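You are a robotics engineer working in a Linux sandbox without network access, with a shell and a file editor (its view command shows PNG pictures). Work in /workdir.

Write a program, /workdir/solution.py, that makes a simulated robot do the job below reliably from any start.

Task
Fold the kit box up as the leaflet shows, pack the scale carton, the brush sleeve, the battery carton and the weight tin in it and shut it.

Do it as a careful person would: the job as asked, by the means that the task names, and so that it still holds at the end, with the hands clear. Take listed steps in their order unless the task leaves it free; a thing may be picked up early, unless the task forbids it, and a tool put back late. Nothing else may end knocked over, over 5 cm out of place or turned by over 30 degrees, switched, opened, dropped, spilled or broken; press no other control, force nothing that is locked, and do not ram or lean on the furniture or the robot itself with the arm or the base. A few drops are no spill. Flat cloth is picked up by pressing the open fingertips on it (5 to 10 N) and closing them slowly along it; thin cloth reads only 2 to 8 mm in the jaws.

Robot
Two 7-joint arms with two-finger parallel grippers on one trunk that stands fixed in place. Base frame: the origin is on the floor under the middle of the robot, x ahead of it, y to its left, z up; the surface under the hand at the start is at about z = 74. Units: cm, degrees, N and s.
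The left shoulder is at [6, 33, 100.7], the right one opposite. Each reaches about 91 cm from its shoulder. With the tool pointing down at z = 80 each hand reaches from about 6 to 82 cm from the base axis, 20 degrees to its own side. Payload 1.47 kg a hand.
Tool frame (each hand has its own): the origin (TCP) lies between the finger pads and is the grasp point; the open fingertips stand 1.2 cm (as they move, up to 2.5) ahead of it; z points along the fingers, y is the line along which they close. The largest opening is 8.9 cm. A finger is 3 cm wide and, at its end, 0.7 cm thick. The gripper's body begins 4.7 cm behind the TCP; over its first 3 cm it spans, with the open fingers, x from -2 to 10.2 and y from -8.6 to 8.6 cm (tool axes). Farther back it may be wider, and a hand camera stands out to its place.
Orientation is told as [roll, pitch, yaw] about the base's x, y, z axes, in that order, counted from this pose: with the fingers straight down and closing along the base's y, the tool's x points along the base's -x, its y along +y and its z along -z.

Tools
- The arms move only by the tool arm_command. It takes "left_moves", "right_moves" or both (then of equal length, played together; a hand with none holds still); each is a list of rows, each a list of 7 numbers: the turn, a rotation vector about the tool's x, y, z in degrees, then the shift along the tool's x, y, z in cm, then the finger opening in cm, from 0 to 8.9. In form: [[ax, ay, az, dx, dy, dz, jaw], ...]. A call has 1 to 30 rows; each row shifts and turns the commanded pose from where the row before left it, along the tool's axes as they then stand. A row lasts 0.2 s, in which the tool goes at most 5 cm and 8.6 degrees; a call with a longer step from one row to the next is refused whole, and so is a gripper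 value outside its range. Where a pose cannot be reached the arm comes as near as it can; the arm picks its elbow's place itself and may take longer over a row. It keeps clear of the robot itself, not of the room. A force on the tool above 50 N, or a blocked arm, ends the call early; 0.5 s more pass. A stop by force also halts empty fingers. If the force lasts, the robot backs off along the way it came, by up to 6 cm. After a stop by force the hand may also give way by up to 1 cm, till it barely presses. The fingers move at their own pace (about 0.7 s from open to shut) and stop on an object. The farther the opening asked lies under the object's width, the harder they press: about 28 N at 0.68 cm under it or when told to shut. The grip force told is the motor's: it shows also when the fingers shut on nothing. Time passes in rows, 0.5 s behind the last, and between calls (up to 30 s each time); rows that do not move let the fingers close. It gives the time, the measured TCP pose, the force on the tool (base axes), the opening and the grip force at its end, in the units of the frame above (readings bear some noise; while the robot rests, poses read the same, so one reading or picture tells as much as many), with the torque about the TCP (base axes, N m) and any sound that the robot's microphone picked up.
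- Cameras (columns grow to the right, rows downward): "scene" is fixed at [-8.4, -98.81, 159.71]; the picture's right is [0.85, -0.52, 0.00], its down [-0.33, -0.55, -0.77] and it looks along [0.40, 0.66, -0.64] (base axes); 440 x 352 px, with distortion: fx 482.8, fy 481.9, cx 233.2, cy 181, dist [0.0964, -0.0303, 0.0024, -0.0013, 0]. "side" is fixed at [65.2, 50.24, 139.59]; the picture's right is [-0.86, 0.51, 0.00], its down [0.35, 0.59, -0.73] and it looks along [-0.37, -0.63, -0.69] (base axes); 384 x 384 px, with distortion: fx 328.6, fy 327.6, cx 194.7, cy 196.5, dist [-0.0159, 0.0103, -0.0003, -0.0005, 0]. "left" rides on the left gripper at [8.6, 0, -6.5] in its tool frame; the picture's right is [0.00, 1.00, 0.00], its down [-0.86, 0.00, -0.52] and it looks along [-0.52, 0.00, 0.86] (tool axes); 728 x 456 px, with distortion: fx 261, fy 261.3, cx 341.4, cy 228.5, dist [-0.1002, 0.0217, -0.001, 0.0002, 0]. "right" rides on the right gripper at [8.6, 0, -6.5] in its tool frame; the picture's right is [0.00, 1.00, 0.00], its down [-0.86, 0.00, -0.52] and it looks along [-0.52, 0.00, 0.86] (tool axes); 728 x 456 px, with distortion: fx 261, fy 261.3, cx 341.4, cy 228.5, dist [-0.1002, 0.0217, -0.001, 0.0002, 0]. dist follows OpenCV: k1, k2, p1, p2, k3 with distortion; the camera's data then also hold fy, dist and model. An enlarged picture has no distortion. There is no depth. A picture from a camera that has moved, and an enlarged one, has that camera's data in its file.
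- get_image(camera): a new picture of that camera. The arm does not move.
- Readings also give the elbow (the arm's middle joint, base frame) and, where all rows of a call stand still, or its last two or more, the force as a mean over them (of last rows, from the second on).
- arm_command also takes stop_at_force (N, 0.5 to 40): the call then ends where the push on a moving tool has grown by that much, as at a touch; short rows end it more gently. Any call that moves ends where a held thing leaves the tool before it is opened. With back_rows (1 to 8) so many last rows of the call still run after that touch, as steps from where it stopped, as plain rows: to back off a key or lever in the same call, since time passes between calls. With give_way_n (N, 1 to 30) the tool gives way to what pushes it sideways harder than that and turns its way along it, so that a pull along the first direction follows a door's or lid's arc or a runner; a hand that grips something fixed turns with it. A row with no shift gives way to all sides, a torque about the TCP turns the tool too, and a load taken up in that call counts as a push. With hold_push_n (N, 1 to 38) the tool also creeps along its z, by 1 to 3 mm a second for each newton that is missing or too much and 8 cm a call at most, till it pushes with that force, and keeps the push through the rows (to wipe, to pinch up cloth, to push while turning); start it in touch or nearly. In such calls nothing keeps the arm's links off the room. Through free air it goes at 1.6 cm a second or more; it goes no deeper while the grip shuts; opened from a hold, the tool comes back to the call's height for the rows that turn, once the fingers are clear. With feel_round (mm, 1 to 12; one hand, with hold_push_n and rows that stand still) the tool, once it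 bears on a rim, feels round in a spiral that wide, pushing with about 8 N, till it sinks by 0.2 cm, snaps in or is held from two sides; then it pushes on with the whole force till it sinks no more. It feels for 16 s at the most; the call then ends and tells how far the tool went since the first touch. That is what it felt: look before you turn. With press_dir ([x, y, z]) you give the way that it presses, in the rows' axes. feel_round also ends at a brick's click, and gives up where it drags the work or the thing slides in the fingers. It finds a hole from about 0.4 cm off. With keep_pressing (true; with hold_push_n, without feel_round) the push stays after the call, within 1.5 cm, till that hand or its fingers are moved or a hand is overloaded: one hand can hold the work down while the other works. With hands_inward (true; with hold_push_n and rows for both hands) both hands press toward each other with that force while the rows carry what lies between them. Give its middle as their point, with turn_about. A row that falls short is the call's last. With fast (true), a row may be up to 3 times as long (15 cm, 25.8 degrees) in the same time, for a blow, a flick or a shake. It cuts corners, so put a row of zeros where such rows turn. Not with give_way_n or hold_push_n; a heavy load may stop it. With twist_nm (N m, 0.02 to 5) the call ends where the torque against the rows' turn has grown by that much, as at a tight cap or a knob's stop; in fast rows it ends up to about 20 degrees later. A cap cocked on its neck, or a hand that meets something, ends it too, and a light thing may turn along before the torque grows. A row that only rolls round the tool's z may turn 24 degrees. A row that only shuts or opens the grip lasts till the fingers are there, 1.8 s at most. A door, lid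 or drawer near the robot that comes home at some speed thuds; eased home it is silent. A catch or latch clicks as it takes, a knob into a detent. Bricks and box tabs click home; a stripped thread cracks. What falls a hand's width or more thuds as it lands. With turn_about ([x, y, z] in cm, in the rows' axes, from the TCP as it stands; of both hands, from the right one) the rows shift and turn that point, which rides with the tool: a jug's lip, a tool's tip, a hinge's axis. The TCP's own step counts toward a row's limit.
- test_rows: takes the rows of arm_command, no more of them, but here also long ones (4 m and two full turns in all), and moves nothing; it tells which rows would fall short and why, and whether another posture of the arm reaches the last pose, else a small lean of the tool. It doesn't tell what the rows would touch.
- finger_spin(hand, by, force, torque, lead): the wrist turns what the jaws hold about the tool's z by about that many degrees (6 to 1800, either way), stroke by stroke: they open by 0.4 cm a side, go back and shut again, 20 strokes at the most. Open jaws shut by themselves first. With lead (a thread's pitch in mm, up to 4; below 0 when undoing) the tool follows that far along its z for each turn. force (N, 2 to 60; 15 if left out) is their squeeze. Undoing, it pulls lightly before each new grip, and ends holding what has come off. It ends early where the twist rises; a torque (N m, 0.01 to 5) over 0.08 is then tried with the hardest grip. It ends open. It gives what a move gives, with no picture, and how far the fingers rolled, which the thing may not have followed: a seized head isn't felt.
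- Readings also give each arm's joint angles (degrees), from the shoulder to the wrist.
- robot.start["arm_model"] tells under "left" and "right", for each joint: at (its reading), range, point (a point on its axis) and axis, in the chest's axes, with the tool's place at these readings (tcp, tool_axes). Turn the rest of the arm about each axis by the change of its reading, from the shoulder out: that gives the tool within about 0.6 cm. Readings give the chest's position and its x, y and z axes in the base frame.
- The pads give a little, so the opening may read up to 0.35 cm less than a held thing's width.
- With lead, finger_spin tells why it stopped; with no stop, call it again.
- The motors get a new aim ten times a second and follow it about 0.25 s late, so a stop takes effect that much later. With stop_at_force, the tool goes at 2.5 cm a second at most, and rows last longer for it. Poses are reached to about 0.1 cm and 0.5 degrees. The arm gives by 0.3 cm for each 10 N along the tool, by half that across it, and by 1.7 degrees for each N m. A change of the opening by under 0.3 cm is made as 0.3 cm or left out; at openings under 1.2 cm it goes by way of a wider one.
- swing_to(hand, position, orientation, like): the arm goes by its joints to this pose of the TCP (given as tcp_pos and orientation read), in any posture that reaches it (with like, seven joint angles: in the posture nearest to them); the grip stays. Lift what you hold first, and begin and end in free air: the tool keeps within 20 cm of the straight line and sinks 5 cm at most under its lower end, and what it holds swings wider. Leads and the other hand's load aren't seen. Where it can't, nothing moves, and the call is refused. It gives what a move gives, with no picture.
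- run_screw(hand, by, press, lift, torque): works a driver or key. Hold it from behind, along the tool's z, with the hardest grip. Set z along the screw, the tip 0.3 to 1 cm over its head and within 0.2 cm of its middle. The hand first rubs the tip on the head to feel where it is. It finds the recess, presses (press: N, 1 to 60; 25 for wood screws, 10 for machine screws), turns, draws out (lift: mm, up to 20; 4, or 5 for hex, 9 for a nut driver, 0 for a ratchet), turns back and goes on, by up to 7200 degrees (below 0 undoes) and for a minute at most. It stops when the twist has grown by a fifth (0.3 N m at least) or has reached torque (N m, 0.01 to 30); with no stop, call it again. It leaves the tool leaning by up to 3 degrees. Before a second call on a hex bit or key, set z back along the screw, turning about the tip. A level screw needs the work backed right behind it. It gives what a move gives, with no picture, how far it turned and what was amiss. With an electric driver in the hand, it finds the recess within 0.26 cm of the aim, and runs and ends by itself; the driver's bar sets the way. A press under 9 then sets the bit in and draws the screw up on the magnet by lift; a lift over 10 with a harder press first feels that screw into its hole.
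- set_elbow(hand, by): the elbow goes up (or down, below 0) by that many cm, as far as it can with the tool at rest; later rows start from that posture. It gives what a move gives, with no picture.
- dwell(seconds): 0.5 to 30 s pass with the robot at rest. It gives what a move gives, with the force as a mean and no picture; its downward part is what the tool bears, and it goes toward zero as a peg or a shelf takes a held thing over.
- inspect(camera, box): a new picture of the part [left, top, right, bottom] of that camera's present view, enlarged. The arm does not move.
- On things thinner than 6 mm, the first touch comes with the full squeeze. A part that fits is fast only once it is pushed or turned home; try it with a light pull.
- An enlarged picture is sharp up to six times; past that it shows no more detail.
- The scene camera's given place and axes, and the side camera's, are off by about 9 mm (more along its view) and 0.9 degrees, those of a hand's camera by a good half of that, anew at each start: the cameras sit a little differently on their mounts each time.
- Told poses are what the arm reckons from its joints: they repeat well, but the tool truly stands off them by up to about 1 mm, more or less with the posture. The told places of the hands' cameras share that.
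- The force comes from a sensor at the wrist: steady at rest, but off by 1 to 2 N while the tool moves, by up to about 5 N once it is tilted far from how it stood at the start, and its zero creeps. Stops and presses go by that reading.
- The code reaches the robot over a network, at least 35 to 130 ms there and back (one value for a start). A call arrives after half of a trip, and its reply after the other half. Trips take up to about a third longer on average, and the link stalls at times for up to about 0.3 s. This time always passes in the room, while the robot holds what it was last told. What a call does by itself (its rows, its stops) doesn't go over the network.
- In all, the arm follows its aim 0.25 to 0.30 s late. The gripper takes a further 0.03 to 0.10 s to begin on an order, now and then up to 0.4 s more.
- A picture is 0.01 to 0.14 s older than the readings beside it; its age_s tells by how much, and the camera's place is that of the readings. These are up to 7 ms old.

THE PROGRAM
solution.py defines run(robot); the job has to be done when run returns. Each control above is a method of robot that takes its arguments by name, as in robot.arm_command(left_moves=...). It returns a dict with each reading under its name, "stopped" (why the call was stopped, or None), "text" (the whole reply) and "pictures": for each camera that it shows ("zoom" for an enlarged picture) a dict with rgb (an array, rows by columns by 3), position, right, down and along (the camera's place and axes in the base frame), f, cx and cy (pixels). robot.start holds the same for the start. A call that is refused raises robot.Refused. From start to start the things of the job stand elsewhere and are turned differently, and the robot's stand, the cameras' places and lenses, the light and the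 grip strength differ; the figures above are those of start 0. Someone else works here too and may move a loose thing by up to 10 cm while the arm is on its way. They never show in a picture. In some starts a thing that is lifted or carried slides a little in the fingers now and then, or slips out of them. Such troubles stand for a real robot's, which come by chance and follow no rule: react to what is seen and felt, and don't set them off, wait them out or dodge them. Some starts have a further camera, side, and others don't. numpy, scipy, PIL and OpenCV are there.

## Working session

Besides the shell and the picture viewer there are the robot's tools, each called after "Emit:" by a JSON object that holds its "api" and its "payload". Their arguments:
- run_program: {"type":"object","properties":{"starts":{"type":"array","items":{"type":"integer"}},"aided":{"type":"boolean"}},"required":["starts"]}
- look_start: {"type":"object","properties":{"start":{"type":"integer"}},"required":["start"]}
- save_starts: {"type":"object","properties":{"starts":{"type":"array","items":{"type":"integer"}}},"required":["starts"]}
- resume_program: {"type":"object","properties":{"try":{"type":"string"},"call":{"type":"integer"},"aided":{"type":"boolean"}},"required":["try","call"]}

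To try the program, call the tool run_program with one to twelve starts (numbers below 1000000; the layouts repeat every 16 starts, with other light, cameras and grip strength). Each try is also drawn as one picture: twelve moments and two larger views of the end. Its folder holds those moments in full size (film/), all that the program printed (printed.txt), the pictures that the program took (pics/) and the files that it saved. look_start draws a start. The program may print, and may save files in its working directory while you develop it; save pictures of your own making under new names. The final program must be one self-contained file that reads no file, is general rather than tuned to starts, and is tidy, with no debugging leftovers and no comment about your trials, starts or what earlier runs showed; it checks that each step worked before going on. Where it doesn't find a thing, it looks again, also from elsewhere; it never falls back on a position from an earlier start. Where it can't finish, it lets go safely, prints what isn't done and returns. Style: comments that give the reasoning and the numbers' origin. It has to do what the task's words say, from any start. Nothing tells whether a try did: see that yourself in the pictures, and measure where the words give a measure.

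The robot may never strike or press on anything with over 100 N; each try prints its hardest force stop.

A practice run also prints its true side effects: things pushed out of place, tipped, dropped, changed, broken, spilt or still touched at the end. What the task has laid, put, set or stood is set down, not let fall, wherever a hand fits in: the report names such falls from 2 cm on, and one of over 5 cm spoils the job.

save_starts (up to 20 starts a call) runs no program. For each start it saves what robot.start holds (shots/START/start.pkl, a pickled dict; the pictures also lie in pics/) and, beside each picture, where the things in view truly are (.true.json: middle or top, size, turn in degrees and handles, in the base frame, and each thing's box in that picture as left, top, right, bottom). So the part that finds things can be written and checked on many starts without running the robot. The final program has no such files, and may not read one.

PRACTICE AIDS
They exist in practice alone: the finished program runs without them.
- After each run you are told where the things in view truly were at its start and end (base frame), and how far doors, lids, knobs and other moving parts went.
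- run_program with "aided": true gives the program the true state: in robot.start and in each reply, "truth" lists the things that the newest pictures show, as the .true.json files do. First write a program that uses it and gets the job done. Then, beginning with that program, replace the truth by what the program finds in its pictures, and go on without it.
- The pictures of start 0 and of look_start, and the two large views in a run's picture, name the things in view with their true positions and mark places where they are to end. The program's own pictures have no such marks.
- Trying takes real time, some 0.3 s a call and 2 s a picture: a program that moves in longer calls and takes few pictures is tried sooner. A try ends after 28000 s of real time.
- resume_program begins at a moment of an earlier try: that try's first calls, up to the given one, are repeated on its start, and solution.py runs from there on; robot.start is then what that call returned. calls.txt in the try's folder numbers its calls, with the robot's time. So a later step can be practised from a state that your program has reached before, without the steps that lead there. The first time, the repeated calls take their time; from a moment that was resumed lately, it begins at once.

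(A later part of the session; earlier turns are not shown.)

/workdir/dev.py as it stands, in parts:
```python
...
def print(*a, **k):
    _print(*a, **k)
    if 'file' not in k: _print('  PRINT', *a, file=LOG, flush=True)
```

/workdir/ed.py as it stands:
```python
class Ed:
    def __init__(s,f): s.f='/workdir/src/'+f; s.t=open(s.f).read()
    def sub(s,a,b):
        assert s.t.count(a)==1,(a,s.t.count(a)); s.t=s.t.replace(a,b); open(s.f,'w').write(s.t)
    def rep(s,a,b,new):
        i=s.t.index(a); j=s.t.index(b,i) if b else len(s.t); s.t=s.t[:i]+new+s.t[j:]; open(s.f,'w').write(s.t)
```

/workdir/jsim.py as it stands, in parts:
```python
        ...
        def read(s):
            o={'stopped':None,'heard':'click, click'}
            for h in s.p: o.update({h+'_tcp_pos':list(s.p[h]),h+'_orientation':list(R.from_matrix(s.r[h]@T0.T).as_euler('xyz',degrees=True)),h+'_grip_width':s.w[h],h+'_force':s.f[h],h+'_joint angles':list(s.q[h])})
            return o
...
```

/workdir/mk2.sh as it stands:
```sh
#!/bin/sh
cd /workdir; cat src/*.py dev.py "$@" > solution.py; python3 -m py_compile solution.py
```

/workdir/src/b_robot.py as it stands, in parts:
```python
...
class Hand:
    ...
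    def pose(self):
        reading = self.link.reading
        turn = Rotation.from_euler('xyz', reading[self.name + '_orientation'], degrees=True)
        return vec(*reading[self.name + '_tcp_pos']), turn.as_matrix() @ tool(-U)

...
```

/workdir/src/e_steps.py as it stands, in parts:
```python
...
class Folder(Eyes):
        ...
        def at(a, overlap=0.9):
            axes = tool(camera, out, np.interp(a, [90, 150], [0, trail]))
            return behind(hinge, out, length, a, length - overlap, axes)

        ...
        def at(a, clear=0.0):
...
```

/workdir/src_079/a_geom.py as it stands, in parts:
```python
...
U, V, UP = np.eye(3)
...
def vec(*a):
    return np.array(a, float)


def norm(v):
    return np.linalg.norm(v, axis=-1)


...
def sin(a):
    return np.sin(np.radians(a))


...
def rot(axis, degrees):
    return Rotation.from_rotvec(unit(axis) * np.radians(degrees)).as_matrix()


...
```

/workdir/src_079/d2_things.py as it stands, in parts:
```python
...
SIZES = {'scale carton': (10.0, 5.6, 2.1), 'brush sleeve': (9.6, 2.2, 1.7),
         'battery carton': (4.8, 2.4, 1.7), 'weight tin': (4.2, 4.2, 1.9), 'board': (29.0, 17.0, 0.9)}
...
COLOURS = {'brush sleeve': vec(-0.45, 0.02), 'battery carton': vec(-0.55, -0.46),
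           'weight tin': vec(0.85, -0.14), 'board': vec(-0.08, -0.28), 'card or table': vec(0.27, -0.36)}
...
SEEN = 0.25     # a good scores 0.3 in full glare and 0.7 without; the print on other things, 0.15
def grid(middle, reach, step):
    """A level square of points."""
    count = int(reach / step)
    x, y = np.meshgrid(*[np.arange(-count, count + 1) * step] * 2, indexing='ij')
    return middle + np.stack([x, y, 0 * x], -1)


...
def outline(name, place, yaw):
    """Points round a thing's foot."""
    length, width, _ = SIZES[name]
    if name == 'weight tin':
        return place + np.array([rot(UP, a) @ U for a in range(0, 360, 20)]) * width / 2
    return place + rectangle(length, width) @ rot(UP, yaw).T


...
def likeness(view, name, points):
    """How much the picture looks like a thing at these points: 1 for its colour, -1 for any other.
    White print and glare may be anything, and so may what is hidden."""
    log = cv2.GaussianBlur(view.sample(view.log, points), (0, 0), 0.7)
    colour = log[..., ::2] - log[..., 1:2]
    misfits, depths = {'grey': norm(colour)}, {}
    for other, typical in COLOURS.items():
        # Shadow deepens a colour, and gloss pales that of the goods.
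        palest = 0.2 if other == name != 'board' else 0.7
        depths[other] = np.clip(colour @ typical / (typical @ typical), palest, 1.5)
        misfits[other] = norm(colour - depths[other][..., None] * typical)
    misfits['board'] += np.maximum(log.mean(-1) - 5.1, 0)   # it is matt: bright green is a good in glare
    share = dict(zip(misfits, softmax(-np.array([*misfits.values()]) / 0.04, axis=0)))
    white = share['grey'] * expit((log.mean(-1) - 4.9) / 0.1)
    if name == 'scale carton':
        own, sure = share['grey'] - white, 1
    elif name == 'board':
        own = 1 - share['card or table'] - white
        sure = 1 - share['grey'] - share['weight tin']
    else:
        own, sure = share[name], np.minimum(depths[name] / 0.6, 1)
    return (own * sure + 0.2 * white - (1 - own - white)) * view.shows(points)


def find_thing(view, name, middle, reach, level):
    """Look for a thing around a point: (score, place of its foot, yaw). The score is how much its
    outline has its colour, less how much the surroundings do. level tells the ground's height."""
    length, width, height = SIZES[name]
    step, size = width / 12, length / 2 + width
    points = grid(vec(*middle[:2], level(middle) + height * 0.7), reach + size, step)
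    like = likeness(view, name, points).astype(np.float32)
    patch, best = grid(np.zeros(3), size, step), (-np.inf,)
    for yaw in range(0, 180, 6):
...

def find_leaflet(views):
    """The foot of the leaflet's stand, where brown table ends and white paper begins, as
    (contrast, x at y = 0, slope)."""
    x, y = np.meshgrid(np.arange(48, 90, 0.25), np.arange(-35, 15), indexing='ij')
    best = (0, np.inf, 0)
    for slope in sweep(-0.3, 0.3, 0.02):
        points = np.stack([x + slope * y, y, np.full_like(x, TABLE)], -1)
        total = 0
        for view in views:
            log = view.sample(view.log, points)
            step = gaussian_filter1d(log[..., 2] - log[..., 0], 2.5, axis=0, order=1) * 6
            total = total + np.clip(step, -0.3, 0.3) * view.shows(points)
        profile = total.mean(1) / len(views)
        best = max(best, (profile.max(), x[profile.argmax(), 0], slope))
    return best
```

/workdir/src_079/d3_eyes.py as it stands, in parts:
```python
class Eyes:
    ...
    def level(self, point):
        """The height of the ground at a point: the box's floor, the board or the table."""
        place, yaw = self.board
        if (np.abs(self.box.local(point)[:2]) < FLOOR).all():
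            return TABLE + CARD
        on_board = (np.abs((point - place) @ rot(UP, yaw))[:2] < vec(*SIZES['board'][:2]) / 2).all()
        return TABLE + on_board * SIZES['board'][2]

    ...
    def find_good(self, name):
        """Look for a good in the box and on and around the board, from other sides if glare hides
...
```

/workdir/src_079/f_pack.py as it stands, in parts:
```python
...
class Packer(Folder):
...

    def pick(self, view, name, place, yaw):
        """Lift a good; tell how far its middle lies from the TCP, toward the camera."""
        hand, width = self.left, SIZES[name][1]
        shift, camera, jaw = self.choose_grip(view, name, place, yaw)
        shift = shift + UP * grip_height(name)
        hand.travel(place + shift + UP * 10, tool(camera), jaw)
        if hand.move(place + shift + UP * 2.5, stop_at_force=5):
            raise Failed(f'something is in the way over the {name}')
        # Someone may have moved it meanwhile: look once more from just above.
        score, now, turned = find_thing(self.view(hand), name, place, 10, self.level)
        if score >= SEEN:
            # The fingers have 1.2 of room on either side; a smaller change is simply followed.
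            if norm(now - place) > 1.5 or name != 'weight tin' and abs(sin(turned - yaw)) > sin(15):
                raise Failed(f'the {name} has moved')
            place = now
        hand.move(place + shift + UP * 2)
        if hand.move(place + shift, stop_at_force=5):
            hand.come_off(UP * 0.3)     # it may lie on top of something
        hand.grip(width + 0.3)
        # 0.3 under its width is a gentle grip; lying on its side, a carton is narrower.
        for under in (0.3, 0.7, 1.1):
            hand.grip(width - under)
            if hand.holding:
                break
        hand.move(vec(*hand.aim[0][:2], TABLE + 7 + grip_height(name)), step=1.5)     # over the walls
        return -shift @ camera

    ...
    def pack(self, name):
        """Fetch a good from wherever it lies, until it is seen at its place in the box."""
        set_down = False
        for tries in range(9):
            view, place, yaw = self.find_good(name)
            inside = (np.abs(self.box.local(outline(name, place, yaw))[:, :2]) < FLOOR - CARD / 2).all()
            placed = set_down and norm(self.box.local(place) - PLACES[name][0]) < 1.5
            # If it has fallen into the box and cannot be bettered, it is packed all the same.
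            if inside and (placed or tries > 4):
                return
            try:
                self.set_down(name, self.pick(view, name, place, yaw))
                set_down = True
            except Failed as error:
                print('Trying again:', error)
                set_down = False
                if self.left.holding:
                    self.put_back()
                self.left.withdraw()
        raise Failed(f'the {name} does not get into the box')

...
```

View /workdir/v/m.png

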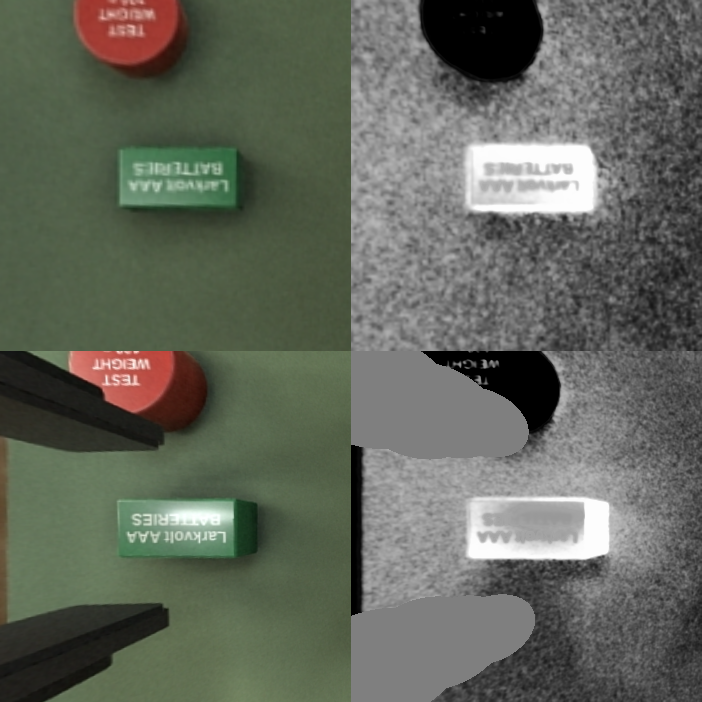

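```bash
cd /workdir && nproc && python3 - <<'E'
from ed import Ed
e=Ed('d2_things.py')
e.sub('''    for other, typical in COLOURS.items():
        # Shadow''','''    for other, typical in COLOURS.items():
        near = norm(colour - typical) < 0.15
        if other == 'board' and near.mean() > 0.1:
            typical = np.median(colour[near], axis=0)   # in cool light it is close to a pale green good
        # Shadow''')
E
cat > t25.py <<'E'
# regression of find_thing: old (src_079) against new (src) on stored pictures
import sys,glob,pickle,types,numpy as np
from multiprocessing import Pool
def load(d):
    ns={}; exec(''.join(open(f).read() for f in sorted(glob.glob(d+'/*.py'))),ns); return ns
NS=[load(sys.argv[1]),load('src')]
def work(d):
    ps={int(f[-8:-4]):pickle.load(open(f,'rb')) for f in sorted(glob.glob(d+'/p*.pkl'))}; res=[]
    ks=[k for k,q in ps.items() if q['tag'].startswith('view_from') and q['hand']=='left']
    st=[k for k,q in ps.items() if q['state']]
    if not ks or not st: return res
    first=st[0]; out={}
    for v,n in enumerate(NS):
        link=n['Link'](types.SimpleNamespace(start=ps[first]['read'])); vec=n['vec']
        for p in ps.values(): getattr(link,p['hand']).mount=p['mount']
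        def view(k): link.reading=ps[k]['read']; return n['View'](ps[k],getattr(link,ps[k]['hand']))
        n['balance'](n['Box'](ps[first]['state'][0]),[view(k) for k in ks])
        s,*board=n['find_thing'](view(first),'board',vec(46,16,0),16,lambda _:74); out.setdefault((first,'board','survey'),[]).append((s,*board))
        cnt=0
        for k,p in ps.items():
            t=p['tag']
            if not t.startswith(('find_good','pick','look find_good','set_down')): continue
            cnt+=1
            if cnt>26: break
            w=view(k); me=types.SimpleNamespace(board=board,box=n['Box'](p['state'][0])); level=lambda q:n['Eyes'].level(me,q); tcp=link.left.pose[0]
            for name in n['PLACES']:
                if t.startswith('set_down'): r=n['find_thing'](w,name,tcp,4.5,lambda _:tcp[2]-n['grip_height'](name))
                else:
                    mid,reach={'f':(board[0],17),'p':(tcp,10),'l':(me.box.at(0,0,0),10)}[t[0]]
                    r=n['find_thing'](w,name,mid,reach,level)
                out.setdefault((k,name,t[:4]),[]).append(r)
            if t[0]=='f': out.setdefault((k,'board','find'),[]).append(n['find_thing'](w,'board',board[0],11,lambda _:74))
    return [(d[5:],*k,*v) for k,v in out.items()]
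if __name__=='__main__':
    ds=[d for pat in sys.argv[2:] for d in sorted(glob.glob('runs/'+pat))]
    with Pool(4) as P: R=sum(P.map(work,ds,1),[])
    pickle.dump(R,open('v/reg.pkl','wb'))
E
export OMP_NUM_THREADS=1; time python3 t25.py src_079 '082_start215'
cat > t26.py <<'E'
import pickle,numpy as np
R=pickle.load(open('v/reg.pkl','rb'))
for d,k,name,t,a,b in R:
    dist=np.linalg.norm(a[1]-b[1]); dy=0 if name=='weight tin' else abs((a[2]-b[2]+90)%180-90)
    if max(a[0],b[0])>0.2 and (dist>0.3 or dy>4 or b[0]<a[0]-0.05 or (a[0]>0.25)!=(b[0]>0.25)): print(d,k,name,t,f'{a[0]:.2f}->{b[0]:.2f} {a[1][:2].round(1)} {a[2]:.0f} -> {b[1][:2].round(1)} {b[2]:.0f}')
for name in sorted({r[2] for r in R}):
    for v in (4,5): print(name,v,np.histogram([r[v][0] for r in R if r[2]==name],[-2,0,.1,.15,.2,.25,.3,.4,.5,.6,.7,2])[0])
E
python3 t26.py
```

```text
2
082_start215 466 scale carton find 0.71->0.62 [54.8 13.1] 90 -> [54.9 13.1] 90
082_start215 470 scale carton pick 0.76->0.67 [54.7 13.1] 90 -> [54.7 13.1] 90
082_start215 526 battery carton pick 0.31->0.53 [39.6 15.4] -6 -> [40.7 14.1] 91
082_start215 540 battery carton pick 0.32->0.52 [39.5 15.3] -4 -> [40.6 14.1] 90
082_start215 554 battery carton pick 0.30->0.53 [39.6 15.3] -2 -> [40.6 14.1] 90
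082_start215 568 battery carton pick 0.30->0.54 [39.7 15.2] 10 -> [40.7 14.1] 90
082_start215 582 battery carton pick 0.31->0.51 [39.6 15.3] -3 -> [40.6 14.1] 90
battery carton 4 [11  2  0  0  0  0  5  0  0  0  8]
battery carton 5 [11  2  0  0  0  0  0  0  5  0  8]
board 4 [0 0 0 0 0 0 0 0 0 0 8]
board 5 [0 0 0 0 0 0 0 0 0 0 8]
brush sleeve 4 [ 4 10  0  0  0  0  0  0  0  2 10]
brush sleeve 5 [ 4 10  0  0  0  0  0  0  0  2 10]
scale carton 4 [ 8  6  0  0  0  0  0  0  0  1 11]
scale carton 5 [8 6 0 0 0 0 0 0 0 3 9]
weight tin 4 [12  2  0  0  0  0  0  0  3  2  7]
weight tin 5 [12  2  0  0  0  0  0  0  3  2  7]
real	0m43.776s
user	0m43.081s
sys	0m0.212s
```

```bash
cd /workdir && export OMP_NUM_THREADS=1; sed -i 's/Pool(4)/Pool(2)/' t25.py; time python3 t25.py src_079 '06[248]*' '074*' '078*' '079*' '082*' && python3 t26.py
```

```text
064_start26 518 battery carton pick 0.53->0.46 [41.1 19.1] 75 -> [41.1 19.1] 75
064_start7 504 battery carton pick 0.64->0.58 [40.5 14.2] 91 -> [40.5 14.2] 91
068_start200 456 battery carton find 0.71->0.66 [36.4 18. ] 93 -> [36.4 18. ] 93
068_start200 482 battery carton find 0.67->0.60 [36.3 18. ] 92 -> [36.4 18. ] 92
068_start200 508 battery carton find 0.70->0.64 [36.3 18. ] 93 -> [36.3 18. ] 93
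068_start200 512 battery carton pick 0.52->0.42 [36.4 18.1] 93 -> [36.5 18.1] 93
068_start200 531 battery carton look 0.61->0.59 [45.5 -5.8] 5 -> [45.5 -5.8] 0
068_start201 471 battery carton find 0.50->0.44 [45.2 16.2] 100 -> [45.2 16.2] 99
068_start201 497 battery carton find 0.48->0.42 [45.2 16.2] 100 -> [45.2 16.2] 100
068_start204 475 battery carton find 0.53->0.45 [43.9 25.4] 90 -> [43.9 25.4] 90
068_start204 501 battery carton find 0.53->0.44 [44.  25.3] 89 -> [44.  25.4] 89
068_start204 527 battery carton find 0.58->0.50 [44.  25.3] 90 -> [43.9 25.4] 90
068_start204 531 battery carton pick 0.34->0.24 [44.  25.3] 89 -> [44.  25.3] 89
074_start205 522 battery carton pick 0.63->0.57 [46.3 19.4] 95 -> [46.3 19.4] 96
074_start208 491 battery carton find 0.63->0.58 [38.7 17.4] 92 -> [38.7 17.4] 91
074_start208 547 battery carton pick 0.41->0.35 [38.8 17.4] 92 -> [38.8 17.4] 92
074_start208 567 battery carton pick 0.52->0.42 [40.6 12.4] 73 -> [40.6 12.5] 73
078_start209 465 battery carton find 0.68->0.60 [43.5 13.5] 91 -> [43.5 13.5] 90
078_start209 491 battery carton find 0.71->0.64 [43.5 13.5] 91 -> [43.5 13.5] 91
078_start209 517 battery carton find 0.68->0.61 [43.5 13.5] 90 -> [43.5 13.4] 90
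078_start209 521 battery carton pick 0.46->0.34 [43.8 13.6] 91 -> [43.8 13.6] 91
078_start219 592 battery carton pick 0.43->0.38 [42.3 14.2] 92 -> [42.3 14.2] 92
078_start222 493 battery carton pick 0.67->0.65 [54.   5.5] 84 -> [53.9  5.5] 78
078_start222 519 battery carton pick 0.49->0.41 [53.9  5.6] 77 -> [53.9  5.6] 77
079_start211 556 battery carton pick 0.35->0.29 [57.7 15. ] 85 -> [57.7 15.1] 85
082_start215 466 scale carton find 0.71->0.62 [54.8 13.1] 90 -> [54.9 13.1] 90
082_start215 470 scale carton pick 0.76->0.67 [54.7 13.1] 90 -> [54.7 13.1] 90
082_start215 526 battery carton pick 0.31->0.53 [39.6 15.4] -6 -> [40.7 14.1] 91
082_start215 540 battery carton pick 0.32->0.52 [39.5 15.3] -4 -> [40.6 14.1] 90
082_start215 554 battery carton pick 0.30->0.53 [39.6 15.3] -2 -> [40.6 14.1] 90
082_start215 568 battery carton pick 0.30->0.54 [39.7 15.2] 10 -> [40.7 14.1] 90
082_start215 582 battery carton pick 0.31->0.51 [39.6 15.3] -3 -> [40.6 14.1] 90
082_start223 547 battery carton pick 0.39->0.33 [41.5 20.8] 91 -> [41.5 20.8] 91
082_start228 548 battery carton pick 0.29->0.24 [46.4 19.9] 83 -> [46.4 19.9] 83
battery carton 4 [130  90  62   5   0   2  17  25  72  45  79]
battery carton 5 [128  92  62   5   2   3  13  28  78  42  74]
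board 4 [  0   0   0   0   0   0   0   0   0   0 143]
board 5 [  0   0   0   0   0   0   0   0   0   0 143]
brush sleeve 4 [135 126   2   0   2   1   2  17  66  95  81]
brush sleeve 5 [133 128   2   0   2   1   2  18  68  92  81]
scale carton 4 [180  85   0   0   1   0  29  75  74  44  39]
scale carton 5 [180  85   0   0   1   0  29  70  80  46  36]
weight tin 4 [156  86  54  17   0   1   0   5  28  17 163]
weight tin 5 [156  86  54  17   0   1   0   5  28  17 163]
real	7m26.923s
user	13m51.700s
sys	0m4.785s
```

```bash
cd /workdir && cp src_079/d2_things.py src/d2_things.py && python3 - <<'E'
from ed import Ed
e=Ed('d2_things.py')
e.rep('def find_thing','def find_leaflet','''def fit_outline(view, name, start, foot):
    """Refine a thing's (x, y, yaw). The side faces show too, so fit the whole body's outline as the
    camera sees it. The score is how much that has the thing's colour, less how much its rim has."""
    length, width, height = SIZES[name]
    step = width / 12
    points = grid(vec(*start[:2], foot + height), length / 2 + width, step / 2)
    like = likeness(view, name, points)

    def beyond_outline(change):
        x, y, yaw = start + change
        top = outline(name, vec(x, y, foot + height), yaw)
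        bottom = view.eye + (top - UP * height - view.eye) * (1 - height / (view.eye[2] - foot))
        planes = np.unique(ConvexHull(np.vstack([top, bottom])[:, :2]).equations.round(3), axis=0)
        return (points[..., :2] @ planes[:, :2].T + planes[:, 2]).max(-1)

    fit = minimize(lambda change: -(like * expit(-4 * beyond_outline(change) / step)).sum(), np.zeros(3),
                   method='Nelder-Mead', bounds=[(-1.2, 1.2), (-1.2, 1.2), (-12, 12)],
                   options=dict(initial_simplex=np.diag([0.4, 0.4, 4, 0])[:, :3], xatol=0.03, fatol=1))
    beyond = beyond_outline(fit.x) / step
    score = like[beyond < 0].mean() - np.maximum(like, 0)[(beyond > 1.5) & (beyond < 4)].mean()
    return score, *(start + fit.x)


def find_thing(view, name, middle, reach, level):
    """Look for a thing around a point: (score, place of its foot, yaw). level tells the ground's
    height at a point."""
    length, width, height = SIZES[name]
    step, size = width / 12, length / 2 + width
    points = grid(vec(*middle[:2], level(middle) + height * 0.7), reach + size, step)
    like = likeness(view, name, points).astype(np.float32)
    patch, rough = grid(np.zeros(3), size, step), []
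    for yaw in range(0, 180, 6):
        beyond = (np.abs(patch @ rot(UP, yaw))[..., :2] - (length / 2, width / 2)).max(-1) / width
        inside, ring = [(mask / mask.sum()).astype(np.float32)
                        for mask in (beyond < 0, (beyond > 0.2) & (beyond < 0.5))]
        score = cv2.filter2D(like, -1, inside) - cv2.filter2D(np.maximum(like, 0), -1, ring)
        score[norm(points[..., :2] - middle[:2]) > reach] = -np.inf
        rough.append((score.max(), *points.reshape(-1, 3)[score.argmax(), :2], yaw))
    # In glare an end face may pass for the whole thing, so also refine the best crosswise match.
    first = max(rough)
    crosswise = max(match for match in rough if abs(sin(match[3] - first[3])) > sin(45))
    score, x, y, yaw = max(fit_outline(view, name, vec(x, y, yaw), level(vec(x, y, 0)))
                           for _, x, y, yaw in (first, crosswise))
    return score, vec(x, y, level(vec(x, y, 0))), yaw


''')
E
export OMP_NUM_THREADS=1; time python3 t25.py src_079 '082_start215' 068_start204 && python3 t26.py
```

```text
082_start215 526 battery carton pick 0.31->0.46 [39.6 15.4] -6 -> [40.7 14.2] 90
082_start215 540 battery carton pick 0.32->0.44 [39.5 15.3] -4 -> [40.6 14.5] 91
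082_start215 554 battery carton pick 0.30->0.47 [39.6 15.3] -2 -> [40.7 14.2] 91
082_start215 568 battery carton pick 0.30->0.46 [39.7 15.2] 10 -> [40.7 14. ] 90
082_start215 582 battery carton pick 0.31->0.45 [39.6 15.3] -3 -> [40.7 14.4] 91
battery carton 4 [16  8  0  0  0  0  6  0  6  0 10]
battery carton 5 [16  8  0  0  0  0  1  5  6  0 10]
board 4 [ 0  0  0  0  0  0  0  0  0  0 13]
board 5 [ 0  0  0  0  0  0  0  0  0  0 13]
brush sleeve 4 [ 9 13  0  0  2  0  0  0  4  7 11]
brush sleeve 5 [ 9 13  0  0  2  0  0  0  4  7 11]
scale carton 4 [15  9  0  0  0  0  0  0  5  5 12]
scale carton 5 [15  9  0  0  0  0  0  0  5  5 12]
weight tin 4 [22  4  0  0  0  0  0  0  4  3 13]
weight tin 5 [22  4  0  0  0  0  0  0  4  3 13]
real	0m51.401s
user	1m28.464s
sys	0m0.422s
```

```bash
cd /workdir && export OMP_NUM_THREADS=1; cat >> t26.py <<'E'
for d,k,name,t,a,b in R:
    if 0.17<b[0]<0.33: print('marginal',d,k,name,t,f'{b[0]:.2f}',b[1][:2].round(1))
E
(time python3 t25.py src_079 '06[248]*' '074*' '078*' '079*' '082*' && python3 t26.py) > v/reg.txt 2>&1; cat v/reg.txt
```

```text
real	8m26.956s
user	15m52.783s
sys	0m4.258s
082_start215 526 battery carton pick 0.31->0.46 [39.6 15.4] -6 -> [40.7 14.2] 90
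082_start215 540 battery carton pick 0.32->0.44 [39.5 15.3] -4 -> [40.6 14.5] 91
082_start215 554 battery carton pick 0.30->0.47 [39.6 15.3] -2 -> [40.7 14.2] 91
082_start215 568 battery carton pick 0.30->0.46 [39.7 15.2] 10 -> [40.7 14. ] 90
082_start215 582 battery carton pick 0.31->0.45 [39.6 15.3] -3 -> [40.7 14.4] 91
battery carton 4 [130  90  62   5   0   2  17  25  72  45  79]
battery carton 5 [119 100  63   5   0   2  12  30  72  45  79]
board 4 [  0   0   0   0   0   0   0   0   0   0 143]
board 5 [  0   0   0   0   0   0   0   0   0   0 143]
brush sleeve 4 [135 126   2   0   2   1   2  17  66  95  81]
brush sleeve 5 [131 130   2   0   2   1   2  17  66  95  81]
scale carton 4 [180  85   0   0   1   0  29  75  74  44  39]
scale carton 5 [179  86   0   0   1   0  29  75  74  44  39]
weight tin 4 [156  86  54  17   0   1   0   5  28  17 163]
weight tin 5 [154  87  55  17   0   1   0   5  28  17 163]
marginal 062_start20 486 scale carton look 0.33 [42.6 -1.2]
marginal 062_start20 522 battery carton pick 0.31 [46.4 20. ]
marginal 062_start21 449 weight tin find 0.28 [35.7 12.6]
marginal 068_start204 527 brush sleeve find 0.21 [46.2  6.1]
marginal 068_start204 553 brush sleeve find 0.20 [46.2  6.1]
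marginal 078_start213 481 brush sleeve pick 0.27 [48.3 11.2]
marginal 078_start213 552 battery carton look 0.29 [ 48.7 -13.3]
marginal 079_start211 496 brush sleeve find 0.32 [51.7 16.5]
marginal 079_start211 524 brush sleeve find 0.33 [51.7 16.6]
marginal 079_start230 606 scale carton pick 0.23 [16.8 22.1]
marginal 082_start228 548 battery carton pick 0.29 [46.4 19.9]
```

```bash
cd /workdir && python3 - <<'E'
from ed import Ed
e=Ed('f_pack.py')
e.sub('''    def pick(self, view, name, place, yaw):
''','''    def pick(self, view, name, place, yaw, confirmed):
''')
e.sub('''        # Someone may have moved it meanwhile: look once more from just above.
        score, now, turned = find_thing(self.view(hand), name, place, 10, self.level)
        if score >= SEEN:
''','''        # Someone may have moved it meanwhile: look once more from just above. Glare is worse from
        # here, so this look does not overrule a place that two looks from higher up have confirmed.
        score, now, turned = find_thing(self.view(hand), name, place, 10, self.level)
        if score >= (2 * SEEN if confirmed else SEEN):
''')
e.sub('''        set_down = False
        for tries in range(9):
            view, place, yaw = self.find_good(name)
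''','''        set_down, place = False, np.zeros(3)
        for tries in range(9):
            before = place
            view, place, yaw = self.find_good(name)
''')
e.sub("self.pick(view, name, place, yaw))","self.pick(view, name, place, yaw, norm(place - before) < 0.5))")
e.sub("so this look does not overrule a place that two looks from higher up have confirmed.","so only a clear match overrules a place that two looks from higher up confirm.")
E
sed -n 35,60p src/f_pack.py; python3 lg.py 082_start215 246 262 all | cut -c1-170; awk 'length>110' src/*.py
```

```text
        return max(((way * spare * part, way, width + room) for way in ways
                    for part in (0, -0.5, 0.5, -1, 1) for room in (2.4, 1.2)), key=merit)

    def pick(self, view, name, place, yaw, confirmed):
        """Lift a good; tell how far its middle lies from the TCP, toward the camera."""
        hand, width = self.left, SIZES[name][1]
        shift, camera, jaw = self.choose_grip(view, name, place, yaw)
        shift = shift + UP * grip_height(name)
        hand.travel(place + shift + UP * 10, tool(camera), jaw)
        if hand.move(place + shift + UP * 2.5, stop_at_force=5):
            raise Failed(f'something is in the way over the {name}')
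        # Someone may have moved it meanwhile: look once more from just above. Glare is worse from
        # here, so only a clear match overrules a place that two looks from higher up confirm.
        score, now, turned = find_thing(self.view(hand), name, place, 10, self.level)
        if score >= (2 * SEEN if confirmed else SEEN):
            # The fingers have 1.2 of room on either side; a smaller change is simply followed.
            if norm(now - place) > 1.5 or name != 'weight tin' and abs(sin(turned - yaw)) > sin(15):
                raise Failed(f'the {name} has moved')
            place = now
        hand.move(place + shift + UP * 2)
        if hand.move(place + shift, stop_at_force=5):
            hand.come_off(UP * 0.3)     # it may lie on top of something
        hand.grip(width + 0.3)
        # 0.3 under its width is a gentle grip; lying on its side, a carton is narrower.
        for under in (0.3, 0.7, 1.1):
            hand.grip(width - under)
246 t508 look L(0.0 11.9 18.0) F(-0 -0 -0) w4.02 J[87 25 -50 102 21 63 30]
247 t508 view
 see 247 0.22 at 45.3,-16.9,0.2
248 t511 roll_front_wall L(4.5 16.2 15.6) F(-3 -0 1) w8.89 J[53 24 -36 112 70 70 -26]
249 t512 roll_front_wall L(4.5 16.1 15.6) F(-3 -1 1) w8.89 J[54 24 -38 112 72 71 -26]
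250 t515 roll_front_wall L(3.3 9.5 5.7) F(-3 0 0) w8.89 J[55 38 -30 108 84 64 -32]
251 t518 roll_front_wall L(3.5 5.8 7.2) F(-1 4 -1) w8.89 J[59 39 -30 102 79 60 -21]
252 t520 roll_front_wall L(3.6 7.9 8.8) F(-2 1 1) w4.68 J[58 36 -32 106 82 64 -27] STOP row 5 (right hand): the force on the tool passed its limit at 50 N (the reading
253 t523 roll_front_wall R(0.1 -6.4 2.3) F(-13 -3 33) w0.0 J[2 18 -6 137 65 51 -59]
254 t524 roll_front_wall R(0.1 -6.5 2.4) F(-2 1 34) w0.04 J[2 18 -6 138 66 50 -61]
255 t528 roll_front_wall L(3.4 6.2 6.9) F(-4 -4 12) w4.52 J[67 43 -37 94 59 62 1]
256 t530 roll_front_wall L(3.5 6.5 5.9) F(-0 -3 2) w2.92 J[70 46 -40 89 51 65 10] STOP row 4 (left hand): the held thing left the tool
257 t532 roll_front_wall L(3.5 6.4 5.5) F(1 -12 3) w1.79 J[70 52 -41 80 44 72 19]
258 t534 roll_front_wall L(3.4 6.8 5.1) F(2 -11 0) w1.13 J[70 53 -42 79 42 73 20]
259 t535 let_go R(-0.5 -6.4 2.4) F(-0 1 3) w0.0 J[2 18 -6 138 65 50 -59]
260 t536 let_go R(-0.6 -6.4 4.3) F(-1 -0 0) w0.0 J[3 14 -6 140 62 51 -56]
261 t537 let_go R(-0.6 -6.5 15.3) F(-0 -0 0) w0.0 J[2 -3 -8 140 50 60 -39]
262 t539 press_tabs_home R(-5.3 -14.5 32.0) F(-0 -0 -0) w8.85 J[-5 -21 -16 129 34 88 -26]
```

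```bash
cd /workdir; ./mk2.sh
```

```text
(no output)
```

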